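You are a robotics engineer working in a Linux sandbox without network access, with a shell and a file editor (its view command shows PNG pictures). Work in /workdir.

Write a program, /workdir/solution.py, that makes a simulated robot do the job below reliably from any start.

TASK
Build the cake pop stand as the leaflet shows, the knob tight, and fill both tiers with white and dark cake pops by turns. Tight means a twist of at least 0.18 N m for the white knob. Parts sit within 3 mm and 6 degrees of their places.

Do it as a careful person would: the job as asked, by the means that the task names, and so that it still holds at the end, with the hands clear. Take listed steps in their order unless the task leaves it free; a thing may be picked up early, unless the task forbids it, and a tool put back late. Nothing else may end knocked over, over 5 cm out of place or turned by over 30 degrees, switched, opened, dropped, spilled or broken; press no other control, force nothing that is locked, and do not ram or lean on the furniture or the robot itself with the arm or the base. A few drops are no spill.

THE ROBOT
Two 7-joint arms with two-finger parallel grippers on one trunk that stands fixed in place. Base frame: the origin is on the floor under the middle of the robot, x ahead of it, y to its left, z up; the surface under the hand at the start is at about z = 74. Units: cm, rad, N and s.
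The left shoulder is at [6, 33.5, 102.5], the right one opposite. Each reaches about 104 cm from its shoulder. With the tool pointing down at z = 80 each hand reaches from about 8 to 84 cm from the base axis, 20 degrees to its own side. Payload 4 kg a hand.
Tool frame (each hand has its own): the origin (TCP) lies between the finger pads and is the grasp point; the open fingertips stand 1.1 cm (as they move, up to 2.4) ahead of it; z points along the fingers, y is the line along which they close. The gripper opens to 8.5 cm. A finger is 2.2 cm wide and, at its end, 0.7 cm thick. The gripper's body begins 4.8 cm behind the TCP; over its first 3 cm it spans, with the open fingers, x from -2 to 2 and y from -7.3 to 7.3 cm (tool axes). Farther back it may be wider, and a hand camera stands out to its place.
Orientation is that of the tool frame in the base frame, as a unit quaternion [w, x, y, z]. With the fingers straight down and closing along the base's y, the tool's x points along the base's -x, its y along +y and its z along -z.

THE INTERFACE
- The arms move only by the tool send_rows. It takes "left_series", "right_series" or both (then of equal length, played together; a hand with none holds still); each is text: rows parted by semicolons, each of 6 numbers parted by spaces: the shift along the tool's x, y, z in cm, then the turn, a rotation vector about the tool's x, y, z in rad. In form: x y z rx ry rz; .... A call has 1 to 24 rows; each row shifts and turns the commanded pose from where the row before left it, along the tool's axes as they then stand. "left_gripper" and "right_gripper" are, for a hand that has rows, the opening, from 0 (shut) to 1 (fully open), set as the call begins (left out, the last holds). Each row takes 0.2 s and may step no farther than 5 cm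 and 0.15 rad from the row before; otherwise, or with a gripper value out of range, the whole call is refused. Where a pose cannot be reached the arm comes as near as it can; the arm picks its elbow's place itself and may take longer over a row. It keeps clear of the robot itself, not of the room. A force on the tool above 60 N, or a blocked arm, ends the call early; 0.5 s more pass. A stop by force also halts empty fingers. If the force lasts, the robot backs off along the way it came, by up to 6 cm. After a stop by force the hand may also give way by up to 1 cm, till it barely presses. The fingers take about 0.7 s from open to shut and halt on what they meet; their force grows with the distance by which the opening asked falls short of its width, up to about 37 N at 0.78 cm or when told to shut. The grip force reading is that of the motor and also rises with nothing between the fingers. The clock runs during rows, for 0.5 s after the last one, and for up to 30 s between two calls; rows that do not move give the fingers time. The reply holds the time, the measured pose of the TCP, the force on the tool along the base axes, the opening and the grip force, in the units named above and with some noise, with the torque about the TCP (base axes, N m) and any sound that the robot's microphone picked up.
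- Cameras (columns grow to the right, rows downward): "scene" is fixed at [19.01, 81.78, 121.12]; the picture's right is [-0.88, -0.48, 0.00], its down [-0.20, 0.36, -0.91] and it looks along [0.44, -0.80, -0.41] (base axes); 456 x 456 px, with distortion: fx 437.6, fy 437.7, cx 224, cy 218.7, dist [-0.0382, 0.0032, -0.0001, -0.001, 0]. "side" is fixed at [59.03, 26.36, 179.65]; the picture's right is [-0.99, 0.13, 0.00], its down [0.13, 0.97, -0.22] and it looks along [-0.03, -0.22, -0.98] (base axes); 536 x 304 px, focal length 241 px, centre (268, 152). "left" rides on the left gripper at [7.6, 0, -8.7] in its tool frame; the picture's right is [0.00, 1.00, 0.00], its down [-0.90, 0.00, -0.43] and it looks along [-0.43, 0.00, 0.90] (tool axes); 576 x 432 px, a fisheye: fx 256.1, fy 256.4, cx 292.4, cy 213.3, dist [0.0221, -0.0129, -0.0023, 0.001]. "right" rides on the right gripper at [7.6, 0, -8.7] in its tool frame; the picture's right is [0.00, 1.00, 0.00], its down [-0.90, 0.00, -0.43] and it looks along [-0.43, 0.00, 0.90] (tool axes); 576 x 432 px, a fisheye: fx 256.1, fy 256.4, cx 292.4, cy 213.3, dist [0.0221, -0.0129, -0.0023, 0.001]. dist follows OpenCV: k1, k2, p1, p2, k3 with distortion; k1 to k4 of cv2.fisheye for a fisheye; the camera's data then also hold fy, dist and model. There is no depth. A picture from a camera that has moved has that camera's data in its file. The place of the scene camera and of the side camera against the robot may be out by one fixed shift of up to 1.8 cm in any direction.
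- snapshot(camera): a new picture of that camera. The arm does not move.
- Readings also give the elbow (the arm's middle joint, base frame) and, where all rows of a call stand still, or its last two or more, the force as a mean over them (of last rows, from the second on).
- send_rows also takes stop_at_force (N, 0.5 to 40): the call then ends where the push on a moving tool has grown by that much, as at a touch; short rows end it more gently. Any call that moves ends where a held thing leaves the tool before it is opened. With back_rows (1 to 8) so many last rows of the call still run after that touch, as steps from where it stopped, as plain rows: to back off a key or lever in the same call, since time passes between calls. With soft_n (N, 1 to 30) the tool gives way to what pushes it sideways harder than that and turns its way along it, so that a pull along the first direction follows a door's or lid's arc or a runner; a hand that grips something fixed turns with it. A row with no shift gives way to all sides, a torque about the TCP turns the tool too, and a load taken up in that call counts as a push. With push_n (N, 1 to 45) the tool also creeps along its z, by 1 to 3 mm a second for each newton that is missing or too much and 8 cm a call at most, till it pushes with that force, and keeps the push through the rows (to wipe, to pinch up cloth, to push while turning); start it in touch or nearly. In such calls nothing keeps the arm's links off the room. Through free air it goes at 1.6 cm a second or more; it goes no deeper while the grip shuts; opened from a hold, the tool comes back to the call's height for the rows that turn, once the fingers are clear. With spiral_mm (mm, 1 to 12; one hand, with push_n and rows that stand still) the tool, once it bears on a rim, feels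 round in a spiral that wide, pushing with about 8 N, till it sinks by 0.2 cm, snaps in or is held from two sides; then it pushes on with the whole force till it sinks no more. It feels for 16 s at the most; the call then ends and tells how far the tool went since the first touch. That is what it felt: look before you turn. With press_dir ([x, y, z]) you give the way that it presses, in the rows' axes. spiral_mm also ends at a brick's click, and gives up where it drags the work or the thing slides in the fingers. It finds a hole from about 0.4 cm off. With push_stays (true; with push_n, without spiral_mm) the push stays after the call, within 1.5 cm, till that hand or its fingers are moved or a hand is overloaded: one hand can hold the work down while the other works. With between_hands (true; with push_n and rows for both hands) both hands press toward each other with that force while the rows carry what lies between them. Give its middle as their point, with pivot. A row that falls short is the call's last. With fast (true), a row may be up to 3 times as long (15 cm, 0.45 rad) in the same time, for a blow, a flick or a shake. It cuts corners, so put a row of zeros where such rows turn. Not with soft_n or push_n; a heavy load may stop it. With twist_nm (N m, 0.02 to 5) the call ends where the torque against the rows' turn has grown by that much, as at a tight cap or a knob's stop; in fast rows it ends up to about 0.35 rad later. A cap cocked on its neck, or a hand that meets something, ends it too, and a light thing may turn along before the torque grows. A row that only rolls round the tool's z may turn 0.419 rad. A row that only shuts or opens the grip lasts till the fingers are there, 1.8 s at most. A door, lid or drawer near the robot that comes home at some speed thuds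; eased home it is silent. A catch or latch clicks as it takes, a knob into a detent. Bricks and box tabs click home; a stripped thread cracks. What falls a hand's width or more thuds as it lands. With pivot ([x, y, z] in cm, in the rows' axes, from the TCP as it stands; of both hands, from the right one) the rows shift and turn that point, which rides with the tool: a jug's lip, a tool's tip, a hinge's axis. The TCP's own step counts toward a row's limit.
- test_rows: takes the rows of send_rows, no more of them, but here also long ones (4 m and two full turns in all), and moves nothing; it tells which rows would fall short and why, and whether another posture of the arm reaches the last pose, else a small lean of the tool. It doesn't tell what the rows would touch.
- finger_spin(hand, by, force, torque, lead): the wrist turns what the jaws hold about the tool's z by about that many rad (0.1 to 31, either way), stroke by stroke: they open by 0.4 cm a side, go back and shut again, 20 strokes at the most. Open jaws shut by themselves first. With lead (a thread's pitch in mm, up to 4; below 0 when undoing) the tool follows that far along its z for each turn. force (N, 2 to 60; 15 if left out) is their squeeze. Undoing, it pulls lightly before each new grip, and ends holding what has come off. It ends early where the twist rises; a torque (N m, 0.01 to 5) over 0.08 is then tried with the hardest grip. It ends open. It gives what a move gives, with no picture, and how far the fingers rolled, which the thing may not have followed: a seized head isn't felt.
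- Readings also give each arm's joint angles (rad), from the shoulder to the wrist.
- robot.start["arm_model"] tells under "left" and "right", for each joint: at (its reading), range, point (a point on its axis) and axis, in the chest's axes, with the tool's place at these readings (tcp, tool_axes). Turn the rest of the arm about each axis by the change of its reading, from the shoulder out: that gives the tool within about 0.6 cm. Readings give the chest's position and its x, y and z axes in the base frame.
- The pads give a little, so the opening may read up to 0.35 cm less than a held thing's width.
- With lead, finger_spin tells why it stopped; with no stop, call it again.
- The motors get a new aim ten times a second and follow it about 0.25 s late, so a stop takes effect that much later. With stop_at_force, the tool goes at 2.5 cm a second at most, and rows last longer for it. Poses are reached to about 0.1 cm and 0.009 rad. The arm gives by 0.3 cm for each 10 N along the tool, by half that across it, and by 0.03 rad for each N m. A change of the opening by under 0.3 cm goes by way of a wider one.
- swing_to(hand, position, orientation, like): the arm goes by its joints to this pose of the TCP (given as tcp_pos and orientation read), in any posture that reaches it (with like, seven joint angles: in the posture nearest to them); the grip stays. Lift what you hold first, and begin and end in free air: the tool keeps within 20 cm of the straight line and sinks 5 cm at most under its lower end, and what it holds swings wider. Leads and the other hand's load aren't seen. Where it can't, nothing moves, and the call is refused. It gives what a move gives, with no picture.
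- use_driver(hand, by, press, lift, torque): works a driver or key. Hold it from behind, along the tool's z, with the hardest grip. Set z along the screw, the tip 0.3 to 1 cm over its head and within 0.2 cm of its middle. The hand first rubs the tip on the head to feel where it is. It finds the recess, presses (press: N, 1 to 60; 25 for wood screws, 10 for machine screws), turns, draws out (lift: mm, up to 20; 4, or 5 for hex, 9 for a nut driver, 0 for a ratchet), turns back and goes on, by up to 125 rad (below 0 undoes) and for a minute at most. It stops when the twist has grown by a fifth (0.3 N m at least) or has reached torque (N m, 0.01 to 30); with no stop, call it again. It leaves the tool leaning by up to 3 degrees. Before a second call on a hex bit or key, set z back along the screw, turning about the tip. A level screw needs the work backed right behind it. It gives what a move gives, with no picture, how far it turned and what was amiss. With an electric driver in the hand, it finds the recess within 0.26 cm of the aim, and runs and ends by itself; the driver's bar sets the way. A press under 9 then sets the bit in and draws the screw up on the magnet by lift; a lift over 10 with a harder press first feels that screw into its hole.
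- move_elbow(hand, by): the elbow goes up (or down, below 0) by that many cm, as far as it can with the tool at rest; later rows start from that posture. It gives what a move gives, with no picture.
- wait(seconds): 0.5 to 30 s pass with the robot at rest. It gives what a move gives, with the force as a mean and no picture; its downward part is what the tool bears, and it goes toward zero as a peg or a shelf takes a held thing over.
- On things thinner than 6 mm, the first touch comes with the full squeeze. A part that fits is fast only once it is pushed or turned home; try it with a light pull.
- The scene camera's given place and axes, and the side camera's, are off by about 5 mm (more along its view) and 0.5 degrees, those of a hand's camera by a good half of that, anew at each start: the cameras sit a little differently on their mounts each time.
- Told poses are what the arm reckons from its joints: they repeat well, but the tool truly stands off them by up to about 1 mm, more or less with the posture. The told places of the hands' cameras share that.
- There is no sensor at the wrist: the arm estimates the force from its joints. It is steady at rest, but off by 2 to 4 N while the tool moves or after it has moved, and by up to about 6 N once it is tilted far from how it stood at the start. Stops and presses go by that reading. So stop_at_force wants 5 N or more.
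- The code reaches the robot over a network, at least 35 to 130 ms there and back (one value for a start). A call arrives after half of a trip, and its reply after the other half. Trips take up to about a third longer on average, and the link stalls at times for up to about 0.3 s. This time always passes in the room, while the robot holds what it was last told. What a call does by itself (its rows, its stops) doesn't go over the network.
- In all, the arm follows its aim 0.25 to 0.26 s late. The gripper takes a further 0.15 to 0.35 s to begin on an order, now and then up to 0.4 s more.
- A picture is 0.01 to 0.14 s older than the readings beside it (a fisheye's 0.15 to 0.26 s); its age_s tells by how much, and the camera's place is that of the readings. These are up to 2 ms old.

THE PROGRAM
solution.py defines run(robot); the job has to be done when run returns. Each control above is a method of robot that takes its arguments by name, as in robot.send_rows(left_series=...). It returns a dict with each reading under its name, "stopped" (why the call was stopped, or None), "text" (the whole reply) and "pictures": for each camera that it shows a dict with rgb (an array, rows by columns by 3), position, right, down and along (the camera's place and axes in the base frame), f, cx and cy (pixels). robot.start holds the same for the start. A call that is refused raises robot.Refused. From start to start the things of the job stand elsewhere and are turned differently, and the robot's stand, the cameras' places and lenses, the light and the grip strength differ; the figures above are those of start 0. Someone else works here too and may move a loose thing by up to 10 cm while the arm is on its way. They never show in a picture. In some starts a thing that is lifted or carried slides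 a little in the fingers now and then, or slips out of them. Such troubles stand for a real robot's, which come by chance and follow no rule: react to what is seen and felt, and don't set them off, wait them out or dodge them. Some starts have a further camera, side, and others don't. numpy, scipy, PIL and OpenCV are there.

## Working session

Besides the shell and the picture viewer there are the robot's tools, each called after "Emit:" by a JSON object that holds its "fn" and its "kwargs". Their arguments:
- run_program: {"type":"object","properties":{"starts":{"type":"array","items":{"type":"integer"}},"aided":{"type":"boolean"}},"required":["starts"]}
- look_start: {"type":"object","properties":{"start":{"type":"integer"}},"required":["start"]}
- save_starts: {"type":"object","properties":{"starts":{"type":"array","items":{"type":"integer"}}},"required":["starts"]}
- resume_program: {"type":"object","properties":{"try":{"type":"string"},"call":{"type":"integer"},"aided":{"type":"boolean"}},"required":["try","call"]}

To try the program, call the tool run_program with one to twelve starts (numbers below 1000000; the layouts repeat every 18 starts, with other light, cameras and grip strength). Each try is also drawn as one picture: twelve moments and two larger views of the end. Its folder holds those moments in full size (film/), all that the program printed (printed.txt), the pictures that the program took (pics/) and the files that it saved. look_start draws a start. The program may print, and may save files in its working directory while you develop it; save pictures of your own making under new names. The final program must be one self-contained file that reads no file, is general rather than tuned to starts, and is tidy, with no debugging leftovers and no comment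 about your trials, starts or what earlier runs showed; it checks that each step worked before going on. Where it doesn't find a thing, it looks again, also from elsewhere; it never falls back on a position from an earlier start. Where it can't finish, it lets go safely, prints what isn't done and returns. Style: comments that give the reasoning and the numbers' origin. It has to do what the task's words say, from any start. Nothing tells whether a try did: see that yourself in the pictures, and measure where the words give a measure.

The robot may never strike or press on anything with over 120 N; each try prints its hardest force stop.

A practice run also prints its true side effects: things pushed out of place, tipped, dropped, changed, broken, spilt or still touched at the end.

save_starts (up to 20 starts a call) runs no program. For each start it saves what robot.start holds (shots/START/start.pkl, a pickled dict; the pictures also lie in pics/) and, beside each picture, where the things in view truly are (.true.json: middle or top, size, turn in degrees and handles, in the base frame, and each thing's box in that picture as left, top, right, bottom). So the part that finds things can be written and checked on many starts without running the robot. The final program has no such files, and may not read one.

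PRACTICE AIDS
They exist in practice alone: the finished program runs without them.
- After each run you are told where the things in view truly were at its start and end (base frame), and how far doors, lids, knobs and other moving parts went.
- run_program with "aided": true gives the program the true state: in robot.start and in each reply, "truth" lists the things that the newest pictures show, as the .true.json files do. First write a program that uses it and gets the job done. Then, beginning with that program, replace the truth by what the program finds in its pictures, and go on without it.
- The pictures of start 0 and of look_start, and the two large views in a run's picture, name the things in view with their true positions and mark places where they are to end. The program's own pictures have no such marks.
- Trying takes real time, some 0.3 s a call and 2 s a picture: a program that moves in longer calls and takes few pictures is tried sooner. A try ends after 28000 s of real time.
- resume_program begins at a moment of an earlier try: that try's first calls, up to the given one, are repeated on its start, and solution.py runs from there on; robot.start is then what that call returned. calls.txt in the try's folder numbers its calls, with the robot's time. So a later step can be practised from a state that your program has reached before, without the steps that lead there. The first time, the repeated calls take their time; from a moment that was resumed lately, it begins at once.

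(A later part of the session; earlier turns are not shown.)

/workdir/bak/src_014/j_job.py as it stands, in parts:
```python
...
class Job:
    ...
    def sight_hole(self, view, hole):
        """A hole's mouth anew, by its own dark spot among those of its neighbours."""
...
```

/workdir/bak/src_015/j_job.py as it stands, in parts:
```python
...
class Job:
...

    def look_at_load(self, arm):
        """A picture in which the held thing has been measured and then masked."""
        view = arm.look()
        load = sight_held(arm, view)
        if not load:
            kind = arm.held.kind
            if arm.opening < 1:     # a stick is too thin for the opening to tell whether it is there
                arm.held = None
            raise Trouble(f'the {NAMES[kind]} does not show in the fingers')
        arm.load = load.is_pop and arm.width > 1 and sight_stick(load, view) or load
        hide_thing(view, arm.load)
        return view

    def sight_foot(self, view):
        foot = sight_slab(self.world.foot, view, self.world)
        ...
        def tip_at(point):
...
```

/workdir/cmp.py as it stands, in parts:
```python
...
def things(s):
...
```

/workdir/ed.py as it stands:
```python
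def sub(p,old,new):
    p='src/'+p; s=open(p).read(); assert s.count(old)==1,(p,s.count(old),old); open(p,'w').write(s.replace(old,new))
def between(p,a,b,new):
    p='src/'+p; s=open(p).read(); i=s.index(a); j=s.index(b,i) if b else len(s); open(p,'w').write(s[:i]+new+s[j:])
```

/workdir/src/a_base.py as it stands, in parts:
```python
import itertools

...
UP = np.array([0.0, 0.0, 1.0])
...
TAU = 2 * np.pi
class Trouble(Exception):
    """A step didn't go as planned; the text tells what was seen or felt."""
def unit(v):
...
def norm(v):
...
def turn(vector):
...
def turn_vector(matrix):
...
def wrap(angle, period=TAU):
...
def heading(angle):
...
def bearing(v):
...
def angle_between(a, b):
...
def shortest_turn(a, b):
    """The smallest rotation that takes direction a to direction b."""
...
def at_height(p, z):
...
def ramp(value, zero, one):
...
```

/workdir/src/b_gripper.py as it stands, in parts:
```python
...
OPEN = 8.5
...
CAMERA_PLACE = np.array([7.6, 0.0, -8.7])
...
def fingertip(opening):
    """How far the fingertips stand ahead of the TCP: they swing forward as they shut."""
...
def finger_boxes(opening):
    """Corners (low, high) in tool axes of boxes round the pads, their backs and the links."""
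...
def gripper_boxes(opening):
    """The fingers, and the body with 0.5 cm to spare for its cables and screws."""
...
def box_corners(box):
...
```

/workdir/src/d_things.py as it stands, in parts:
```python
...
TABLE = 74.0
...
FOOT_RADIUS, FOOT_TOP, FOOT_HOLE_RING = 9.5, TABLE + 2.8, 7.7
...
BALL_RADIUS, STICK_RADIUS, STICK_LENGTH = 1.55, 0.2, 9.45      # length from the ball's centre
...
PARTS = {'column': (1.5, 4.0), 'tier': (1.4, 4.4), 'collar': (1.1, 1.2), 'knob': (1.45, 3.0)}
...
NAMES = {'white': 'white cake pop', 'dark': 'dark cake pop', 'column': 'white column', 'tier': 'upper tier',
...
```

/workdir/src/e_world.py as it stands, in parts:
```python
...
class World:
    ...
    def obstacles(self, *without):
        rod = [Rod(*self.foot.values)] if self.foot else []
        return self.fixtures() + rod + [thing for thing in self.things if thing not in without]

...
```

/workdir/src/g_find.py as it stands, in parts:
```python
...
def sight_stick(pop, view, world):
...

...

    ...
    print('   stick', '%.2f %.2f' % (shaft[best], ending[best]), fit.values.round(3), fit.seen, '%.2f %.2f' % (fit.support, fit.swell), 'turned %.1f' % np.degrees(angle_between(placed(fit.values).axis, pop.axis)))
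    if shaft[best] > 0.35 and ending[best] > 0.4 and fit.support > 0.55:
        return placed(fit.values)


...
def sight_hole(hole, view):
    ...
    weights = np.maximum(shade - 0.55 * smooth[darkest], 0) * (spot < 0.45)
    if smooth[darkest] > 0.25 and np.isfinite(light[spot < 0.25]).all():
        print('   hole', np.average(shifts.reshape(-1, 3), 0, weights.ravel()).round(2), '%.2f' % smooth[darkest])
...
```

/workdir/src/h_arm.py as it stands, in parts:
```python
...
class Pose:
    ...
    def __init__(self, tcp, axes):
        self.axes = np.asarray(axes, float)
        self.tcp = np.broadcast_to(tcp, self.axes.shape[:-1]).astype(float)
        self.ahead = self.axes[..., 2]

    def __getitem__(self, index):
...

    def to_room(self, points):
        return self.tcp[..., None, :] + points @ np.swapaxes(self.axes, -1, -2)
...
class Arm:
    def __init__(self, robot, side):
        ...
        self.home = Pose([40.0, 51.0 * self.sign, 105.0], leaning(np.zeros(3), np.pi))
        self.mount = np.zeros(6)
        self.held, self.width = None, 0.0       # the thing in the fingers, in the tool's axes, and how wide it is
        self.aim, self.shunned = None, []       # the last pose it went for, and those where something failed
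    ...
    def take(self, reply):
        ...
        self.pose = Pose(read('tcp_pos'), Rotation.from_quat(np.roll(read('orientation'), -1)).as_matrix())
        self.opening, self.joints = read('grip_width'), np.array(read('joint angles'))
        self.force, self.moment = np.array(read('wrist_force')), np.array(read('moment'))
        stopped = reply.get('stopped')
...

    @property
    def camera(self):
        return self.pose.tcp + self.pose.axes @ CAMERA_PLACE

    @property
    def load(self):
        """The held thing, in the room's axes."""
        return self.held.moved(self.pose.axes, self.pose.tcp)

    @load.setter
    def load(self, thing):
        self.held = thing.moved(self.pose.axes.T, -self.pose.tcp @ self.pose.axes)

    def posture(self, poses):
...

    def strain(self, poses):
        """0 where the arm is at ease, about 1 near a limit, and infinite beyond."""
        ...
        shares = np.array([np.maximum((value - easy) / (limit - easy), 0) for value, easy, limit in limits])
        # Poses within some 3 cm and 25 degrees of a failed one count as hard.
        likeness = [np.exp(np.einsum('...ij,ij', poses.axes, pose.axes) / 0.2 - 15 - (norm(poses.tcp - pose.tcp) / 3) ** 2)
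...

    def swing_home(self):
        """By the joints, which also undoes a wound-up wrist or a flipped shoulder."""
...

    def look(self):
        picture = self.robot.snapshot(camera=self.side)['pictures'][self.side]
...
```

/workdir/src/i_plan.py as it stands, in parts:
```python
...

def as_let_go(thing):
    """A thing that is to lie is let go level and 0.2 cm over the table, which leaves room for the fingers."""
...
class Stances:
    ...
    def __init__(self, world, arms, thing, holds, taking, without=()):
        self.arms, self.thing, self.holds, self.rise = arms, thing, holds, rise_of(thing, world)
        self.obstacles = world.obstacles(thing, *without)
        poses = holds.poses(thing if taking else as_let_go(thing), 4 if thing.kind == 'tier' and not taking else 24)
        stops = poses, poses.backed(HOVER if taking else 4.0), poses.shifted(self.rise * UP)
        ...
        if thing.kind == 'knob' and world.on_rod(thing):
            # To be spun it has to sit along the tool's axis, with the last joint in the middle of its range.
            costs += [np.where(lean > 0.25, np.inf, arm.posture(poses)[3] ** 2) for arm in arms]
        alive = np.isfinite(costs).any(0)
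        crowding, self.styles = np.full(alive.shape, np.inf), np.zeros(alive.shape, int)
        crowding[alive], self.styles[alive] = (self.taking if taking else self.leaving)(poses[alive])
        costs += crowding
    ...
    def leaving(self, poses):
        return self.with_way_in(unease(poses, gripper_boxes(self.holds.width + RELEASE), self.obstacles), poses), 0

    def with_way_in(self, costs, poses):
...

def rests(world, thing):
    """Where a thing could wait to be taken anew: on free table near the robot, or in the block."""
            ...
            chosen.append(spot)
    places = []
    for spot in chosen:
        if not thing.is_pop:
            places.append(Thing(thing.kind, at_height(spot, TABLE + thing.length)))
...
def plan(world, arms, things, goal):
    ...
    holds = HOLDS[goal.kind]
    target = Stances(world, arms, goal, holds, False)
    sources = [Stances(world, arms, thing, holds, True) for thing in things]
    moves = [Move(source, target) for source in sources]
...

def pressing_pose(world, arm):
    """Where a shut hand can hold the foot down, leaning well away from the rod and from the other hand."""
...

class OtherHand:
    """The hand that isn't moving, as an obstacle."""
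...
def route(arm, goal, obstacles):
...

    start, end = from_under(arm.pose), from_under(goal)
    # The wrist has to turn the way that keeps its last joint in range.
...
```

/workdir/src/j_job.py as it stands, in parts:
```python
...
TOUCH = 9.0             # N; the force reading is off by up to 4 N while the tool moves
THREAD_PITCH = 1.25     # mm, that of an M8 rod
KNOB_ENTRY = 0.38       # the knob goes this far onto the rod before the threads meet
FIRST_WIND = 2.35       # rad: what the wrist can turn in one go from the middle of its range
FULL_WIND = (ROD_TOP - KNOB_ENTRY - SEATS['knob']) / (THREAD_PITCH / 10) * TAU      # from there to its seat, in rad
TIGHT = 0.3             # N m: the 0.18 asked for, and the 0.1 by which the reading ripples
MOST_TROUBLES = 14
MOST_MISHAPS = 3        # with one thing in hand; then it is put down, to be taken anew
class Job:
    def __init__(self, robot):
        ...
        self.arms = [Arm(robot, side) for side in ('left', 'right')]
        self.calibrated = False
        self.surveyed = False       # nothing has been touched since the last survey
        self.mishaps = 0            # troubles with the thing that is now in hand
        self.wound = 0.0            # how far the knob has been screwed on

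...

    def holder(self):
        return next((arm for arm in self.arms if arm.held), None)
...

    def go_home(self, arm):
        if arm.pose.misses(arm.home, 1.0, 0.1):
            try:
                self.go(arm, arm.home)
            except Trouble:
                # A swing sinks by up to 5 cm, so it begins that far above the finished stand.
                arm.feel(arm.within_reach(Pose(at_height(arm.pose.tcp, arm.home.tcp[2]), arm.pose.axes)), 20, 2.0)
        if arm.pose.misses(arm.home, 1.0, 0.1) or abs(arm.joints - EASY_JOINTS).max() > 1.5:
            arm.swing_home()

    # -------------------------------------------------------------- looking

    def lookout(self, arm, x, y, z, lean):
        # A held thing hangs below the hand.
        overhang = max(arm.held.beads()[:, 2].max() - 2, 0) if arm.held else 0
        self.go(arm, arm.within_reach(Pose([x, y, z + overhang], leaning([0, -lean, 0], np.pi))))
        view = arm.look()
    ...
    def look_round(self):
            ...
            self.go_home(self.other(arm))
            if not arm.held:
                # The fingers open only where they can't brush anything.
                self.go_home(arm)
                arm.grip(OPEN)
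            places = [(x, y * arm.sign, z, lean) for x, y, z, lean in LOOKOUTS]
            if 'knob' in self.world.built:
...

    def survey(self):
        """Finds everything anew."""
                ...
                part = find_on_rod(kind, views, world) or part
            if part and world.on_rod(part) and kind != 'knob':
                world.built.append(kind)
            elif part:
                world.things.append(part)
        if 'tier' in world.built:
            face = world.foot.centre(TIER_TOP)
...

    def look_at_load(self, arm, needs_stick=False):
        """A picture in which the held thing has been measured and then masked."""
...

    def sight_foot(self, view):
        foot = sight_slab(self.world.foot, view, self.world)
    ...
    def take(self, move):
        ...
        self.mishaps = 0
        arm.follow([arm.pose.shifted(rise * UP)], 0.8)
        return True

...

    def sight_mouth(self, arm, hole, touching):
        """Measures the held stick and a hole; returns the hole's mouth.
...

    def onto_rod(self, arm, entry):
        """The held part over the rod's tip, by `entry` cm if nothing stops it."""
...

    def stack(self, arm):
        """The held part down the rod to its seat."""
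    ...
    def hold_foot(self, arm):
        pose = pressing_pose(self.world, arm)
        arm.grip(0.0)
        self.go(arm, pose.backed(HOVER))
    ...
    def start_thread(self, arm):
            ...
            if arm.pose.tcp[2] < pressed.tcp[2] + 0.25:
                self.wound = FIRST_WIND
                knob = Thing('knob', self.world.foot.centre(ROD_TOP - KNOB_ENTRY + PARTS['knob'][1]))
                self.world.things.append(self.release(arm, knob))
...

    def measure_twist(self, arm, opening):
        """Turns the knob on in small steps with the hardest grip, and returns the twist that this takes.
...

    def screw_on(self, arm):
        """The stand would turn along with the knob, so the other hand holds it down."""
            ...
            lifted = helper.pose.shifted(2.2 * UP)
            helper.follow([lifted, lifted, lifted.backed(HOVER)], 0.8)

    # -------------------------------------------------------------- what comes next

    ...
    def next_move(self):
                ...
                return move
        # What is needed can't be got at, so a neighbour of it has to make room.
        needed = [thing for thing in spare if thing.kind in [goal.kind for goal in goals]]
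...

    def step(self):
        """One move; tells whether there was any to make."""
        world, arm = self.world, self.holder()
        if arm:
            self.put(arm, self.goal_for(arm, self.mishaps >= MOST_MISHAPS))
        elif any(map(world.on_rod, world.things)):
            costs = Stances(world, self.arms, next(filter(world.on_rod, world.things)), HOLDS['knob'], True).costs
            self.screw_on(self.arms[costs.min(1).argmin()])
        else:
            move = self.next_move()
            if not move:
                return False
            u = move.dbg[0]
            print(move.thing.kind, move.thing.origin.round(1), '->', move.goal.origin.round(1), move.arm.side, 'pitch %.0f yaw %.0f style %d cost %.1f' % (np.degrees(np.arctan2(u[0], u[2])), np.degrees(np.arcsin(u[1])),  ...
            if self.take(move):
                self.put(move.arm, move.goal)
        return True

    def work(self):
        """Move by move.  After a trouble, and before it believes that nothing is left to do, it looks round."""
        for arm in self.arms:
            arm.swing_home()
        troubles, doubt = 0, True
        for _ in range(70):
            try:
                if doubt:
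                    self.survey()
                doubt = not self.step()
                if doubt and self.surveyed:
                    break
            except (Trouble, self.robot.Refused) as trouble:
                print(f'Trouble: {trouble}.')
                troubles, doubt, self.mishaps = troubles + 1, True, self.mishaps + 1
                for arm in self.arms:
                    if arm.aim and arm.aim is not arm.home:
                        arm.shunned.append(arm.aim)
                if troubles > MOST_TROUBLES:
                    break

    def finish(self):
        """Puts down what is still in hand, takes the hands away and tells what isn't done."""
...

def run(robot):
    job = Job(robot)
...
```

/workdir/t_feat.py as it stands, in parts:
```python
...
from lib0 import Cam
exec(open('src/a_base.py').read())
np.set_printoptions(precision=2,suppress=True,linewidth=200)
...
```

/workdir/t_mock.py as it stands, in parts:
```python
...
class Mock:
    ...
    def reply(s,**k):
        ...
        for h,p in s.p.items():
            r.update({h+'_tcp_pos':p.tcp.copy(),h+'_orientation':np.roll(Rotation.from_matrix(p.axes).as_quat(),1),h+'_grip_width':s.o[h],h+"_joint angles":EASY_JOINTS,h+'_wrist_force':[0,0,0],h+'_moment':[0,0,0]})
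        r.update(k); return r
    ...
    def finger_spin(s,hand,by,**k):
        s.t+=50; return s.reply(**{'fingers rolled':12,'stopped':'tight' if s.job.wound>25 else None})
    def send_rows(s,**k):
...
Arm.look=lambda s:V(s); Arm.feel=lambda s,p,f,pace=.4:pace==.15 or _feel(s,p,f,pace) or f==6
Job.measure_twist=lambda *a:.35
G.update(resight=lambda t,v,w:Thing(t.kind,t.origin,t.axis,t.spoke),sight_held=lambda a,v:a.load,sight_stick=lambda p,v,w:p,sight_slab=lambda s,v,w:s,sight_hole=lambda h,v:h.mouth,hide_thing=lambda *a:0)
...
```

```bash
cd /workdir; cat > /tmp/e2.py <<'E'
from ed import *
sub('g_find.py','ending[best] > 0.4 and','ending[best] > 0.45 and')
sub('g_find.py','''    if smooth[darkest] > 0.25 and np.isfinite(light[spot < 0.25]).all():''','''    if smooth[darkest] > 0.25 and norm(shifts[darkest]) < 0.75 and np.isfinite(light[spot < 0.25]).all():''')
# arm
sub('h_arm.py','''        self.axes = np.asarray(axes, float)
        self.tcp = np.broadcast_to(tcp, self.axes.shape[:-1]).astype(float)
        self.ahead = self.axes[..., 2]
''','''        self.tcp, self.ahead = np.broadcast_arrays(np.array(tcp, float), np.asarray(axes)[..., 2])
        self.axes = np.broadcast_to(axes, self.tcp.shape + (3,))
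''')
sub('h_arm.py','''    def to_room(self, points):''','''    def turned(self, rotation, centre):
        return Pose(centre + rotation @ (self.tcp - centre), rotation @ self.axes)

    def plumb(self):
        return self.turned(shortest_turn(self.ahead, -UP), self.tcp)

    @property
    def camera(self):
        return self.tcp + self.axes @ CAMERA_PLACE

    def to_room(self, points):''')
sub('h_arm.py','''    @property
    def camera(self):
        return self.pose.tcp + self.pose.axes @ CAMERA_PLACE

''','')
sub('h_arm.py','''        self.opening, self.joints = read('grip_width'), np.array(read('joint angles'))
        self.force,''','''        self.opening, self.squeeze = read('grip_width'), read('grasp_force')
        self.joints = np.array(read('joint angles'))
        self.force,''')
sub('h_arm.py','''        self.mount = np.zeros(6)
''','''        self.other, self.mount = None, np.zeros(6)
''')
between('h_arm.py','    def strain(self','        # Poses within some','''    def shares(self, poses):
        """For each of the arm's limits: 0 where it is far off, and 1 at the limit."""
        wrist, roll, bend, twist = self.posture(poses)
        stretch = norm(wrist - self.shoulder)
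        # Each with the value up to which it is easy, and its limit.  The limits stay 0.15
        # to 0.3 rad inside the joints' ranges, away from the straight wrist, where the arm
        # loses a freedom, from the trunk and from the other hand's home.
        limits = [(stretch, 66, STRETCH), (stretch, 42, 34), (wrist[..., 0], 32, 24),
                  (self.sign * wrist[..., 1], -12, -32), (self.sign * poses.tcp[..., 1], -22, -36),
                  (abs(roll), 1.0, 1.8), (bend, 0.7, 0.35), (bend, 1.6, 1.9), (abs(twist), 1.8, 2.8)]
        return np.array([np.maximum((value - easy) / (limit - easy), 0) for value, easy, limit in limits])

    def strain(self, poses):
        """0 where the arm is at ease, about 1 near a limit, and infinite beyond."""
        shares = self.shares(poses)
''')
between('h_arm.py','    def swing_home','    def look(self','''    @property
    def overhang(self):
        """How far a held thing reaches beyond the fingertips."""
        return max(self.held.beads()[:, 2].max() - 2, 0) if self.held else 0

    def swing_home(self):
        """By the joints, which also undoes a wound-up wrist or a flipped shoulder."""
        position = self.home.tcp + self.overhang / 2 * UP
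        orientation = np.roll(Rotation.from_matrix(np.array(self.home.axes)).as_quat(), 1)
        self.take(self.robot.swing_to(hand=self.side, position=position.tolist(), orientation=orientation.tolist(),
                                      like=EASY_JOINTS))

''')
# planning
sub('i_plan.py','''def as_let_go(thing):''','''def view_gaps(poses, tips, obstacles):
    """How near anything comes to the camera's line of sight to the tip of a pop that the hand holds plumb."""
    line = tips + np.arange(2, 16)[:, None, None] * unit(poses.camera - tips)
    gaps = [thing.gap(line) for thing in obstacles if isinstance(thing, Thing)]
    gaps.append(norm(line - tips - STICK_LENGTH * UP) - BALL_RADIUS)
    gaps.append(box_gaps(poses.to_tool(line.swapaxes(0, 1)), finger_boxes(2 * BALL_RADIUS)).T)
    return np.min(gaps, (0, 1))


def as_let_go(thing):''')
sub('i_plan.py','''        self.obstacles = world.obstacles(thing, *without)
''','''        self.obstacles, self.hole = world.obstacles(thing, *without), world.hole_of(thing)
''')
sub('i_plan.py','''            # To be spun it has to sit along the tool's axis, with the last joint in the middle of its range.
            costs += [np.where(lean > 0.25, np.inf, arm.posture(poses)[3] ** 2) for arm in arms]
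''','''            # To be spun it has to sit along the tool's axis, with the last joint in the middle of
            # its range, and the other hand has to be able to hold the foot.
            costs += [np.where(lean > 0.25, np.inf, arm.posture(poses)[3] ** 2 + pressing_pose(world, arm.other)[1])
                      for arm in arms]
''')
sub('i_plan.py','''        return self.with_way_in(unease(poses, gripper_boxes(self.holds.width + RELEASE), self.obstacles), poses), 0
''','''        costs = unease(poses, gripper_boxes(self.holds.width + RELEASE), self.obstacles)
        if self.hole and len(poses):
            # The camera should see the stick meet its hole.
            costs += 4 * ramp(view_gaps(poses.shifted(self.hole.depth * UP), self.hole.mouth, self.obstacles), 0.9, 0.2)
        return self.with_way_in(costs, poses), 0
''')
between('i_plan.py','def rests(','    places = []','''def free_spots(world, thing):
    """Three places on the table, with room round them and near the robot; the best comes first."""
    spots = np.array(list(itertools.product(range(42, 76, 2), range(-44, 50, 2), [TABLE + 1.0])))
    free = np.minimum.reduce([other.gap(spots) for other in world.obstacles(thing)[1:]])
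    merit = np.minimum(free - 10, 0) - 0.03 * norm(spots - thing.origin) - 0.08 * abs(spots[:, 0] - 55)
    chosen = []
    for spot in spots[np.argsort(-merit)]:
        if len(chosen) < 3 and all(norm(spot - other) > 15 for other in chosen):
            chosen.append(spot)
    return chosen


def rests(world, thing):
    """Where a thing could wait to be taken anew: on the table, or in the block."""
    others = world.obstacles(thing)[1:]
''')
sub('i_plan.py','    for spot in chosen:\n        if not thing.is_pop:','    for spot in free_spots(world, thing):\n        if not thing.is_pop:')
sub('i_plan.py','''    target = Stances(world, arms, goal, holds, False)
''','''    target = Stances(world, arms, goal, holds, False, [thing for thing in things if not thing.is_pop])
    if not np.isfinite(target.costs.min()):
        return None
''')
between('i_plan.py','def pressing_pose','class OtherHand','''class Sweep:
    """The room that a hand takes as it spins the knob, with 2.5 cm to spare: its pads, its links and its camera."""
    STEPS = ((SEATS['knob'], 3.7), (SEATS['knob'] + 5.5, 7.3), (SEATS['knob'] + 10.5, 11.0))

    def __init__(self, foot):
        self.foot = foot

    def gap(self, points):
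        return np.minimum.reduce([cylinder_gap(points, self.foot.centre(z), UP, radius, 20) for z, radius in self.STEPS]) - 2.5

    def beads(self):
        return np.vstack([rim(self.foot.centre(z), UP, radius) for z, radius in self.STEPS]) + [0, 0, 0, 2.5]


def pressing_pose(world, arm):
    """Where a shut hand can hold the foot down while the other spins the knob, and the cost of that."""
    # From its own side, so that the forearms stay apart.
    veer, lean, spin = np.radians(list(itertools.product(range(-90, 91, 15), (25, 35, 45, 55), range(0, 360, 15)))).T
    outward = heading(arm.sign * np.radians(105) + veer)
    axes = leaning(np.cross(UP, outward) * lean[:, None], spin)
    # 7.6 cm out is clear of the tier, and far enough in that the push doesn't tip the foot.
    poses = Pose(world.foot.centre(FOOT_TOP) + 7.6 * outward - fingertip(0) * axes[..., 2], axes)
    lowest = poses.to_room(np.vstack([box_corners(box) for box in finger_boxes(0.0)]))[..., 2].min(1)
    poses = poses.shifted((FOOT_TOP - lowest)[:, None] * UP)
    # The pads' flat end bears better than a corner.
    costs = arm.strain(poses) + arm.strain(poses.backed(HOVER)) + veer ** 2 + 2 * abs(axes[:, 2, 1]) + 4 * (lean - 0.7) ** 2
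    knobs = [thing for thing in world.things if thing.kind == 'knob']
    for passing in (poses, poses.backed(HOVER)):
        for obstacles in ([Sweep(world.foot)], world.obstacles(world.foot, *knobs)):
            alive = np.isfinite(costs)
            costs[alive] += unease(passing[alive], gripper_boxes(0.0), obstacles)
    return poses[costs.argmin()], costs.min()


''')
sub('e_world.py','''        return self.fixtures() + rod + [thing for thing in self.things if thing not in without]''',
'''        return [obstacle for obstacle in self.fixtures() + rod + self.things if obstacle not in without]''')
between('i_plan.py','    start, end = from_under(arm.pose)',None,'''    def excess(legs):
        return max(arm.shares(arm.within_reach(leg)).max() for leg in legs) - most_share

    def crossing(a, b):
        # The wrist has to turn the way that keeps its last joint in range.
        direct = min((glide(a, b, turns) for turns in (0, 1, -1)), key=lambda leg: abs(np.unwrap(arm.posture(leg)[3])).max())
        return direct

    start, end = from_under(arm.pose), from_under(goal)
    most_share = max(1.1, arm.shares(arm.pose).max(), arm.shares(goal).max())
    options = []
    for height in np.arange(min(start.tcp[2], end.tcp[2]), 116, 2.5):
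        a, b = (Pose(at_height(pose.tcp, max(height, pose.tcp[2])), pose.axes) for pose in (start, end))
        up, down = glide(start, a), glide(b, end)
        over = [crossing(a, b)]
        if excess(over) > 0:
            # From one lean to another the wrist may pass through straight, and flip; plumb, it is well bent.
            over = min(over, [glide(a, a.plumb()), crossing(a.plumb(), b.plumb()), glide(b.plumb(), b)], key=excess)
        # The quick way across wants 2.5 cm to spare.
        spare = gaps(*over).min()
        if not arm.held and norm((b.tcp - a.tcp)[:2]) > 8:
            spare = min(spare, max(min(gripper_gaps(leg, boxes, [Clutter()]).min() for leg in over), 2.0))
        cost = max(lack(up, down), 0.2 * (2.5 - spare)) + 0.4 * np.clip(excess([up, *over, down]), 0, 1)
        options.append((cost, [glide(arm.pose, start), up, *over, down, glide(end, goal)]))
        if cost <= 0:
            break
    legs = min(options, key=lambda option: option[0])[1]
    if np.any(gaps(*legs) < np.minimum(ends - 0.15, 0.1)):
        raise Trouble(f'there is no free way for the {arm.side} hand')
    return [arm.within_reach(leg) for leg in legs if leg[0].misses(leg[-1], 0.02, 0.002) or len(leg) > 2]
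''')
sub('i_plan.py','''        direct = min((glide(a, b, turns) for turns in (0, 1, -1)), key=lambda leg: abs(np.unwrap(arm.posture(leg)[3])).max())
        return direct
''','''        return min((glide(a, b, turns) for turns in (0, 1, -1)), key=lambda leg: abs(np.unwrap(arm.posture(leg)[3])).max())
''')
sub('i_plan.py','np.arange(min(start.tcp[2], end.tcp[2]), 116, 2.5)','np.arange(min(start.tcp[2], end.tcp[2], 112), 114, 2.5)')
E
PYTHONPATH=. python /tmp/e2.py && grep -n "arm.camera\|self.other(\|\.other(" src/*.py
```

```text
src/j_job.py:38:        legs = route(arm, pose, self.world.obstacles() + [OtherHand(self.other(arm))])
src/j_job.py:76:            self.go_home(self.other(arm))
src/j_job.py:180:        self.go_home(self.other(arm))
src/j_job.py:253:        sight = unit(arm.load.end - arm.camera)
src/j_job.py:430:        helper = self.other(arm)
src/j_job.py:446:        self.go_home(self.other(arm))
```

```bash
cd /workdir; cat > /tmp/e3.py <<'E'
from ed import *
import re
J='j_job.py'
between(J,'FULL_WIND =','MOST_TROUBLES','''TIGHT = 0.25            # N m: the 0.18 asked for, and twice the error of a mean of twelve readings
HARDEST_GRIP = 32.0     # N; the pads slip at 0.01 N m for each N, and from 0.45 N m on the held foot turns too
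# Where a stick tries for its hole, in cm along the camera's view and across it.  It finds
# the hole from 0.25 cm off, and a picture errs most along the view.
PECKS = [(0, 0), (0.4, 0), (-0.4, 0), (0.2, 0.35), (0.2, -0.35), (-0.2, 0.35), (-0.2, -0.35),
         (0.8, 0), (-0.8, 0), (0.6, 0.35), (0.6, -0.35), (-0.6, 0.35), (-0.6, -0.35), (0, 0.7), (0, -0.7)]
''')
between(J,'        self.calibrated = False','    def holder','''        self.arms[0].other, self.arms[1].other = self.arms[::-1]
        self.calibrated = False
        self.surveyed = False       # nothing has been touched since the last survey
        self.mishaps = 0            # troubles with the thing that is now in hand
        self.tier_slack = 0.045     # rad by which the tier may stand askew; each try to turn it adds a little

''')
s=open('src/'+J).read(); open('src/'+J,'w').write(s.replace('self.other(arm)','arm.other'))
between(J,'    def go_home','    # ---','''    def go_home(self, arm):
        if arm.pose.misses(arm.home, 1.0, 0.1):
            try:
                self.go(arm, arm.home)
            except Trouble:
                # A swing sinks by up to 5 cm, so it begins that far above the finished stand.
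                height = max(arm.home.tcp[2] + arm.overhang / 2, arm.pose.tcp[2])
                arm.feel(arm.within_reach(Pose(at_height(arm.pose.tcp, height), arm.pose.axes)), 20, 2.0)
        if arm.pose.misses(arm.home, 1.0, 0.1) or abs(arm.joints - EASY_JOINTS).max() > 1.5:
            arm.swing_home()

''')
sub(J,'''        # A held thing hangs below the hand.
        overhang = max(arm.held.beads()[:, 2].max() - 2, 0) if arm.held else 0
        self.go(arm, arm.within_reach(Pose([x, y, z + overhang],''','''        self.go(arm, arm.within_reach(Pose([x, y, z + arm.overhang],''')
sub(J,'''            if not arm.held:
                # The fingers open only where they can't brush anything.
                self.go_home(arm)
                arm.grip(OPEN)''','''            self.go_home(arm)
            if not arm.held:
                arm.grip(OPEN)''')
sub(J,'''            if part and world.on_rod(part) and kind != 'knob':
                world.built.append(kind)
            elif part:
                world.things.append(part)
''','''            if part:
                self.note(part)
''')
sub(J,'''    def survey(self):''','''    def note(self, part):
        """A part that has been seen counts as built if it sits on the rod as the leaflet shows."""
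        world = self.world
        done = world.on_rod(part) and part.kind != 'knob'
        if done and part.kind == 'tier':
            askew = wrap(bearing(part.spoke) - world.foot.yaw - world.tier_turn, TAU / 4)
            print('   askew %.1f' % np.degrees(askew))
            done, self.tier_slack = abs(askew) < self.tier_slack, self.tier_slack + 0.012
            world.tier_turn += askew * done
        if done:
            world.built.append(part.kind)
        else:
            world.things.append(part)

    def survey(self):''')
between(J,'    def look_at_load','    def sight_foot','''    def look_at_load(self, arm):
        """A picture in which the held thing has been measured and then masked."""
        view = arm.look()
        load = sight_held(arm, view)
        if not load:
            kind = arm.held.kind
            if arm.opening < 1:     # a stick is too thin for the opening to tell whether it is there
                arm.held = None
            raise Trouble(f'the {NAMES[kind]} does not show in the fingers')
        arm.load = load.is_pop and arm.width > 1 and sight_stick(load, view, self.world) or load
        hide_thing(view, arm.load)
        return view

''')
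sub(J,'''        arm.follow([arm.pose.shifted(rise * UP)], 0.8)
''','''        if not world.on_rod(thing):
            arm.follow([arm.pose.shifted(rise * UP)], 0.8)
''')
between(J,'    def sight_mouth','    def onto_rod','''    def sight_mouth(self, arm, hole):
        """Measures the held stick and a hole; returns the hole's mouth.

        The stick would hide the hole, so its tip goes beside it.  Seen in one picture and so
        close together, the two share the camera's errors.  What remains is the tip's distance
        from the camera, and that is known too once the tip touches the wood.
        """
        world, sides = self.world, heading(np.arange(12) * TAU / 12)
        poses, obstacles = arm.tip_at(hole.mouth).shifted(1.15 * sides), world.obstacles()
        room = gripper_gaps(poses.shifted(0.5 * UP), gripper_boxes(arm.opening), obstacles, arm.held).min(1)
        in_view = view_gaps(poses, hole.mouth + 1.15 * sides, obstacles)
        nearer = sides @ unit((arm.pose.camera - arm.load.end) * [1, 1, 0])
        off_the_wood = world.room(hole.mouth + 1.8 * sides - 0.3 * UP) > 0
        costs = 3 * off_the_wood + np.maximum(2 * nearer, -0.4 * nearer) - 3 * np.minimum(room, 0.5) - np.minimum(in_view, 1)
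        beside = poses[costs.argmin()]
        arm.follow([beside.shifted(1.8 * UP)], 0.6)
        touched = arm.feel(beside.shifted(0.9 * UP), TOUCH) or arm.feel(beside.shifted(-1.4 * UP), 7, 0.12)
        view = self.look_at_load(arm)
        sight, sunk = arm.load.end - view.position, hole.mouth[2] - arm.load.end[2]
        print('   touch', touched, (sight * sunk / sight[2]).round(2))
        if touched:
            arm.load = arm.load.moved(np.eye(3), sight * sunk / sight[2])
        arm.follow([arm.pose.shifted((0.6 if touched else 2.2) * UP)], 0.5)
        mouth = sight_hole(hole, view)
        return hole.mouth if mouth is None else mouth

    def peck(self, arm, mouth, depth, pecks):
        """Lowers the stick at a hole's mouth, and then round it; tells whether it has gone home."""
        onward = unit((arm.load.end - arm.pose.camera) * [1, 1, 0])
        poses = arm.tip_at(mouth + 0.5 * UP).shifted(np.array(pecks) @ [onward, np.cross(UP, onward)])
        room = gripper_gaps(poses, gripper_boxes(arm.opening), self.world.obstacles()).min(1)
        for pose in poses[room > min(room[0], 0.2) - 0.1]:
            arm.follow([pose], 0.5)
            short = self.sink(arm, mouth[2] - depth, 0.9)
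            if 0.45 < short < depth - 0.6:
                # It is in the hole, and what stopped it was friction.
                short = self.sink(arm, mouth[2] - depth, 0.9)
            if abs(short) < 0.55:
                return True
            arm.follow([arm.pose.shifted((depth - short + 0.5) * UP)], 0.6)
            if abs(short - depth) > 0.6:
                break       # it met neither the wood nor the hole's bottom, so it isn't held as thought
        return False

    def plant(self, arm, hole):
        """The held pop into a hole."""
        world, kind = self.world, arm.held.kind
        view = self.bring(arm, standing_in(hole, kind))
        if hole.colour:
            self.sight_foot(view)
        else:
            world.block = sight_slab(world.block, view, world) or world.block
        hole = next(other for other in world.holes() if (other.owner, other.index) == (hole.owner, hole.index))
        for count in (3, 7, len(PECKS)):
            if self.peck(arm, self.sight_mouth(arm, hole), hole.depth, PECKS[:count]):
                world.things.append(self.release(arm, standing_in(hole, kind)))
                return
        arm.follow([arm.pose.shifted(1.5 * UP)], 0.6)
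        self.mishaps = MOST_MISHAPS
        raise Trouble(f'the stick does not go into the hole in the {hole.owner}')

''')
between(J,'    def stack(','    # ---','''    def leave_on_rod(self, arm):
        """The tier rolls in the fingers on its way down the rod, so it is turned once more on its seat."""
        seat = self.world.seat(arm.held.kind)
        if seat.kind == 'tier':
            tier = sight_held(arm, arm.look()) or arm.load
            rotation = turn(UP * wrap(bearing(seat.spoke) - bearing(tier.spoke), TAU / 4))
            print('   turn tier %.1f' % np.degrees(turn_vector(rotation)[2]))
            arm.follow(list(glide(arm.pose, arm.pose.turned(rotation, seat.origin)))[1:])
        self.note(self.release(arm, seat))

    def stack(self, arm):
        """The held part down the rod to its seat."""
        kind = arm.held.kind
        stuck = not self.onto_rod(arm, 1.0)
        for _ in range(4):
            if stuck:
                self.feel_round(arm)
            stuck = self.sink(arm, SEATS[kind], 0.05) > 0.4
            if not stuck:
                return self.leave_on_rod(arm)
        self.lift_off_rod(arm)
        raise Trouble(f'the {NAMES[kind]} does not go down the rod')

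''')
sub(J,'''        pose = pressing_pose(self.world, arm)
''','''        pose, cost = pressing_pose(self.world, arm)
        if not np.isfinite(cost):
            raise Trouble(f'the {arm.side} hand has no room to hold the foot')
''')
sub(J,'''                self.wound = FIRST_WIND
''','')
between(J,'    def measure_twist','    def screw_on','''    def spin(self, arm, grasp):
        """Spins the knob till it resists: it has 5.7 turns to go.  The fingers end open, back at the grasp."""
        for _ in range(4):
            stopped = arm.take(self.robot.finger_spin(hand=arm.side, by=12, force=20, torque=0.3, lead=THREAD_PITCH))
            print('   spin', stopped, arm.joints[6])
            if stopped:
                break
        arm.grip(KNOB_OPENING)
        arm.roll(-arm.joints[6])
        arm.follow([grasp], 0.5)

    def knob_height(self, arm, grasp):
        """How far the knob stands above its seat, felt with shut fingers on its top."""
        seated = Pose(at_height(grasp.tcp, SEATS['knob'] + PARTS['knob'][1] + fingertip(0)), grasp.axes)
        arm.follow([seated.shifted(1.5 * UP)], 1.0)
        arm.grip(0.0)
        arm.feel(seated.shifted(-0.7 * UP), 6, 0.12)
        height = arm.pose.tcp[2] - seated.tcp[2]
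        arm.follow([seated.shifted(1.5 * UP)], 1.0)
        arm.grip(KNOB_OPENING)
        print('   knob height %.2f' % height)
        if arm.feel(grasp, TOUCH):
            raise Trouble('the fingers met something on the way to the knob')
        return height

    def wrench(self, arm):
        """Turns the seated knob on till the pads slip, stroke after stroke; returns the twist that it bears.

        One reading of the twist is off by 0.08 N m, so it takes the mean of twelve, less
        that of as many with open fingers.  With a weak grip each new stroke gains a little.
        """
        def stroke(opening):
            arm.grip(opening)
            if not 2 * PARTS['knob'][0] - 0.6 < arm.opening:
                raise Trouble('the knob is no longer between the fingers')
            readings = []
            for _ in range(4):
                arm.roll(0.3)
                readings.append(-arm.moment @ arm.pose.ahead)
            arm.grip(KNOB_OPENING)
            arm.roll(-1.2)
            return np.mean(readings)

        # The fingers' force grows with how far the opening asked falls short, over 0.78 cm.
        arm.grip(0.0)
        tight = arm.opening - 0.78 * HARDEST_GRIP / arm.squeeze if arm.squeeze > HARDEST_GRIP else 0.0
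        print('   squeeze', arm.squeeze, tight)
        arm.grip(KNOB_OPENING)
        arm.roll(-0.6)
        idle, twists = np.mean([stroke(KNOB_OPENING) for _ in range(3)]), []
        while len(twists) < 4 or len(twists) < 12 and np.mean(twists[-3:]) < TIGHT:
            twists.append(stroke(tight) - idle)
        print('   twists', np.array(twists))
        return np.mean(twists[-max(3, len(twists) // 2):])

    def tighten(self, arm):
        """Screws the knob on the rod down to its seat."""
        world = self.world
        knob = next(filter(world.on_rod, world.things))
        stances = Stances(world, [arm], knob, HOLDS['knob'], True)
        move = Move(stances, stances)
        if not np.isfinite(move.cost) or not self.reach(move):
            raise Trouble(f'the {arm.side} hand cannot get at the knob')
        # With their tips 0.8 cm above its seat, the pads hold the knob's bulge all the way down.
        grasp = Pose(at_height(arm.pose.tcp, SEATS['knob'] + 0.8 + fingertip(move.width)), arm.pose.axes)
        try:
            arm.feel(grasp, TOUCH)
            for _ in range(3):
                self.spin(arm, grasp)
                if self.knob_height(arm, grasp) < 0.35:
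                    twist = self.wrench(arm)
                    print(f'The knob bears a twist of {twist:.2f} N m.')
                    # A knob that runs free takes about 0.05 N m.
                    if twist > 0.12:
                        break
            else:
                raise Trouble('the knob does not get down and tight')
        finally:
            arm.grip(KNOB_OPENING)
            arm.follow([grasp.backed(5.0)], 1.0)
        world.things.remove(knob)
        world.built.append('knob')

''')
sub(J,'''THREAD_PITCH = 1.25''','''KNOB_OPENING = 4.7      # 0.9 cm to spare on each side of the knob
THREAD_PITCH = 1.25''')
sub(J,'''            helper.follow([lifted, lifted, lifted.backed(HOVER)], 0.8)
''','''            helper.follow([lifted, lifted, lifted.backed(HOVER)], 0.8)
        self.go_home(arm)
''')
between(J,"        # What is needed can't be got at","    def step","""        # What is needed can't be got at, or the way to its place is blocked, so something has to make room.
        needed = [thing for thing in spare if thing.kind in [goal.kind for goal in goals]]
        neighbours = [other for other in spare for thing in needed
                      if other is not thing and other.gap(thing.beads()[:, :3]).min() < 5]
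        near_foot = [thing for thing in spare if needed and world.foot.gap(at_height(thing.origin, TABLE)) < 8]
        crowd = sorted(near_foot + neighbours, key=lambda thing: thing in self.cleared)
        move = next(filter(None, map(self.set_aside, crowd)), None)
        return move

""")
sub(J,"""        crowd = sorted(near_foot + neighbours, key=lambda thing: thing in self.cleared)
        move = next(filter(None, map(self.set_aside, crowd)), None)
        return move
""","""        return next(filter(None, map(self.set_aside, neighbours + near_foot)), None)
""")
between(J,'    def step(','def run(robot)','''    def step(self):
        """One move; tells whether there was any to make."""
        world, arm = self.world, self.holder()
        unfinished = next(filter(world.on_rod, world.things), None)
        if arm:
            self.put(arm, self.goal_for(arm, self.mishaps >= MOST_MISHAPS))
        elif unfinished:
            stances = Stances(world, self.arms, unfinished, HOLDS[unfinished.kind], True)
            move = Move(stances, stances)
            if not np.isfinite(move.cost):
                return False
            if unfinished.kind == 'knob':
                self.screw_on(move.arm)
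            elif self.take(move):
                self.leave_on_rod(move.arm)
        else:
            move = self.next_move()
            if not move:
                return False
            u = move.dbg[0]
            print(move.thing.kind, move.thing.origin.round(1), '->', move.goal.origin.round(1), move.arm.side, 'pitch %.0f yaw %.0f style %d cost %.1f' % (np.degrees(np.arctan2(u[0], u[2])), np.degrees(np.arcsin(u[1])), move.dbg[1], move.cost))
            if self.take(move):
                self.put(move.arm, move.goal)
        return True

    @contextlib.contextmanager
    def guarded(self):
        """Tells of a trouble and goes on; later plans shun the pose at which it came."""
        try:
            yield
        except (Trouble, self.robot.Refused) as trouble:
            print(f'Trouble: {trouble}.')
            self.troubles, self.mishaps, self.doubt = self.troubles + 1, self.mishaps + 1, True
            for arm in self.arms:
                if arm.aim and arm.aim is not arm.home:
                    arm.shunned.append(arm.aim)

    def work(self):
        """Move by move.  After a trouble, and before it believes that nothing is left to do, it looks round."""
        for arm in self.arms:
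            with self.guarded():
                arm.swing_home()
        for _ in range(MOST_MOVES):
            with self.guarded():
                if self.doubt:
                    self.survey()
                self.doubt = not self.step()
                if self.doubt and self.surveyed:
                    break
            if self.troubles > MOST_TROUBLES:
                break

    def set_down(self, arm):
        """The last resort: with the fingers down over free table, and lower till something touches."""
        self.go_home(arm)
        spot = free_spots(self.world, arm.load)[0]
        self.go(arm, arm.within_reach(Pose(at_height(spot, arm.home.tcp[2]), arm.home.axes)))
        arm.feel(Pose(at_height(arm.pose.tcp, TABLE), arm.pose.axes), TOUCH, 0.5)
        arm.let_go(arm.width + RELEASE)
        arm.follow([arm.pose.backed(HOVER)], 1.0)

    def finish(self):
        """Puts down what is still in hand, takes the hands away and tells what isn't done."""
        world = self.world
        for put_down in (lambda arm: self.put(arm, self.goal_for(arm, True)), self.set_down):
            if self.holder():
                with self.guarded():
                    put_down(self.holder())
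        for arm in self.arms:
            with self.guarded():
                self.go_home(arm)
        undone = [f'the {NAMES[kind]}' for kind in PARTS if kind not in world.built]
        if world.foot:
            undone += [f'a {NAMES[hole.colour]} in the {hole.owner}' for hole in world.holes()
                       if hole.colour and not world.filled(hole)]
        print('Not done: ' + ', '.join(undone) + '.' if undone else 'The stand is built and filled.')


''')
sub(J,'''MOST_TROUBLES = 14''','''MOST_MOVES = 70         # the job takes 14, and one more for each thing that has to be taken anew
MOST_TROUBLES = 14''')
sub(J,'''        self.mishaps = 0            # troubles with the thing that is now in hand
''','''        self.doubt = True           # it has to look round before the next move
        self.troubles = 0
        self.mishaps = 0            # troubles with the thing that is now in hand
''')
sub('a_base.py','import itertools','import contextlib\nimport itertools')
E
PYTHONPATH=. python /tmp/e3.py && python - <<'E'
s=open('/workdir/t_mock.py').read()
s=s.replace("""h+'_moment':[0,0,0]})""","""h+'_moment':[0,0,0],h+'_grasp_force':30})""")
s=s.replace("""'stopped':'tight' if s.job.wound>25 else None""","""'stopped':'tight'""")
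s=s.replace("Job.measure_twist=lambda *a:.35","Job.wrench=lambda *a:.35")
open('/workdir/t_mock.py','w').write(s)
E
export OMP_NUM_THREADS=1; (python t_mock.py 0 2 4 6 8 10 12 14 16 > /tmp/m0.txt 2>&1 &) ; python t_mock.py 1 3 5 7 9 11 13 15 17 2>&1 | cut -c1-400; sleep 20; cut -c1-400 /tmp/m0.txt
```

```text
1 moves 16 t 883 cpu 37 ['The knob bears a twist of 0.35 N m.', 'The stand is built and filled.'] []
3 moves 15 t 801 cpu 42 ['The knob bears a twist of 0.35 N m.', 'The stand is built and filled.'] []
5 moves 15 t 838 cpu 43 ['The knob bears a twist of 0.35 N m.', 'The stand is built and filled.'] []
7 moves 16 t 854 cpu 28 ['The knob bears a twist of 0.35 N m.', 'The stand is built and filled.'] []
9 moves 16 t 884 cpu 48 ['The knob bears a twist of 0.35 N m.', 'The stand is built and filled.'] []
11 moves 15 t 863 cpu 30 ['The knob bears a twist of 0.35 N m.', 'The stand is built and filled.'] ['r st72 r0.3 b2.0 t-1.9', 'r st72 r0.3 b2.0 t-2.0', 'r st72 r0.3 b2.0 t-2.1', 'r st72 r0.3 b2.1 t-2.2', 'r st72 r0.3 b2.1 t-2.3']
13 moves 16 t 871 cpu 38 ['The knob bears a twist of 0.35 N m.', 'The stand is built and filled.'] []
15 moves 15 t 843 cpu 32 ['The knob bears a twist of 0.35 N m.', 'The stand is built and filled.'] []
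17 moves 15 t 814 cpu 28 ['The knob bears a twist of 0.35 N m.', 'The stand is built and filled.'] []
0 moves 14 t 808 cpu 23 ['The knob bears a twist of 0.35 N m.', 'The stand is built and filled.'] []
2 moves 16 t 896 cpu 33 ['The knob bears a twist of 0.35 N m.', 'The stand is built and filled.'] []
4 moves 15 t 829 cpu 29 ['The knob bears a twist of 0.35 N m.', 'The stand is built and filled.'] []
6 moves 15 t 828 cpu 38 ['The knob bears a twist of 0.35 N m.', 'The stand is built and filled.'] []
8 moves 15 t 834 cpu 32 ['The knob bears a twist of 0.35 N m.', 'The stand is built and filled.'] []
10 moves 15 t 819 cpu 28 ['The knob bears a twist of 0.35 N m.', 'The stand is built and filled.'] []
12 moves 15 t 813 cpu 26 ['The knob bears a twist of 0.35 N m.', 'The stand is built and filled.'] []
14 moves 15 t 821 cpu 27 ['The knob bears a twist of 0.35 N m.', 'The stand is built and filled.'] []
16 moves 18 t 958 cpu 61 ['The knob bears a twist of 0.35 N m.', 'The stand is built and filled.'] []
```

```bash
cd /workdir; cat > t_r.py <<'E'
from t_mock import *
_route=route
def r2(arm,goal,obst):
    legs=_route(arm,goal,obst); m=max([arm.shares(l).max() for l in legs],default=0)
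    if m>1.15:
        P('route',arm.side,arm.pose.tcp,'lean %.0f'%np.degrees(angle_between(arm.pose.ahead,-UP)),'->',goal.tcp,'lean %.0f'%np.degrees(angle_between(goal.ahead,-UP)),arm.held and arm.held.kind)
        for l in legs: s=arm.shares(l); P('    ',l.tcp[0],l.tcp[-1],s.max(1))
    return legs
P=builtins.print
G['route']=r2
mock(11,verbose=True)
for n in range(18):
    W=World(); load_world(n,W); W.built=['column','tier','collar']; W.things=[t for t in W.things if t.is_pop]; r=Mock(); o=[]
    for s in('left','right'):
        a=Arm(r,s); p,c=pressing_pose(W,a); o.append('%s %4.0f %2.0f c%.1f'%(s[0],np.degrees(bearing(p.tcp-W.foot.middle)),np.degrees(angle_between(p.ahead,-UP)),c))
    P(n,W.foot.values[:2],o)
E
OMP_NUM_THREADS=1 python t_r.py | cut -c1-200
```

```text
route right [ 61.11 -18.11  83.06] lean 26 -> [54.34  8.24 89.02] lean 46 dark
     [ 61.11 -18.11  83.06] [ 59.41 -18.9  105.56] [1.06 0.   0.   0.   0.   0.   0.   1.57 0.68]
     [ 59.41 -18.9  105.56] [ 54.34   8.24 105.56] [1.06 0.   0.   0.07 0.   0.   0.   1.57 0.51]
     [ 54.34   8.24 105.56] [54.34  8.24 89.02] [0.   0.   0.   0.07 0.   0.07 0.   0.   0.23]
11 moves 15 t 863 cpu 31 ['The knob bears a twist of 0.35 N m.', 'The stand is built and filled.'] ['r st72 r0.3 b2.0 t-1.9', 'r st72 r0.3 b2.0 t-2.0', 'r st72 r0.3 b2.0 t-2.1', 'r st72 r0.3 b2.1 t-2.
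column [60.8 29.1 78.4] -> [62.5 11.2 80.8] left pitch 30 yaw 0 style 0 cost 1.2
tier [66.1 40.  78.7] -> [62.5 11.2 85.2] left pitch 0 yaw 0 style 1 cost 1.0
collar [66.7 30.1 75.6] -> [62.5 11.2 86.4] left pitch 0 yaw 0 style 1 cost 2.6
knob [72.5 31.1 77.4] -> [62.5 11.2 89.4] left pitch 0 yaw 0 style 0 cost 3.5
The knob bears a twist of 0.35 N m.
dark [67.5 -3.9 84. ] -> [65.5 13.7 90.7] left pitch -10 yaw -0 style 0 cost 0.3
white [46.3 -8.5 75.5] -> [65.   8.2 90.7] right pitch 54 yaw 0 style 1 cost 3.4
white [ 60.2 -14.6  84. ] -> [60.  14.2 90.7] left pitch -10 yaw -0 style 0 cost 0.5
dark [ 67.2 -25.2  84. ] -> [59.5  8.8 90.7] right pitch -10 yaw -0 style 0 cost 0.7
white [ 67.4 -10.8  84. ] -> [69.5 14.5 84.2] left pitch 15 yaw -20 style 0 cost 1.0
dark [74.3 -7.2 84. ] -> [68.8  6.8 84.2] right pitch 15 yaw 20 style 0 cost 1.2
dark [ 74.3 -14.5  84. ] -> [63.2 18.9 84.2] left pitch 42 yaw 0 style 0 cost 1.3
white [ 67.3 -18.2  84. ] -> [61.8  3.6 84.2] right pitch 15 yaw 0 style 0 cost 0.2
white [ 84.2 -15.1  75.6] -> [ 56.3 -40.   75.6] right pitch 100 yaw -40 style 4 cost 8.0
white [ 56.3 -40.   75.6] -> [56.2 15.7 84.2] right pitch 42 yaw 0 style 1 cost 3.7
dark [ 60.9 -18.6  79.2] -> [55.5  8.  84.2] right pitch 42 yaw 20 style 1 cost 4.3
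The stand is built and filled.
0 [58.46  5.07] ['l   90 45 c0.1', 'r  165 45 c3.7']
1 [63.48 10.83] ['l  105 45 c0.1', 'r -180 45 c2.4']
2 [64.03 10.41] ['l  105 45 c0.1', 'r -180 45 c2.4']
3 [58.63 -5.85] ['l   90 45 c0.1', 'r  165 45 c4.2']
4 [65.14 15.74] ['l  105 45 c0.0', 'r -180 45 c2.0']
5 [57.41  4.93] ['l   90 45 c0.1', 'r -105 45 c2.7']
6 [62.2   0.42] ['l   90 45 c0.1', 'r  165 45 c3.0']
7 [63.36 21.18] ['l  105 45 c0.0', 'r -165 45 c2.4']
8 [62.32 21.67] ['l  105 45 c0.0', 'r -165 45 c2.4']
9 [62.47 16.08] ['l  105 45 c0.0', 'r  180 45 c2.4']
10 [60.42 19.77] ['l  105 45 c0.0', 'r  180 45 c3.0']
11 [62.48 11.24] ['l  105 45 c0.1', 'r -180 45 c2.6']
12 [59.55 16.61] ['l  105 45 c0.1', 'r  180 45 c3.2']
13 [61.89 21.2 ] ['l  105 45 c0.0', 'r -165 45 c2.5']
14 [54.63  5.86] ['l   90 45 c0.1', 'r -105 45 c1.3']
15 [54.86  1.27] ['l   90 45 c0.1', 'r  165 25 cinf']
16 [56.64  5.96] ['l   90 45 c0.1', 'r -105 45 c2.2']
17 [61.84 16.49] ['l  105 45 c0.0', 'r  180 45 c2.5']
```

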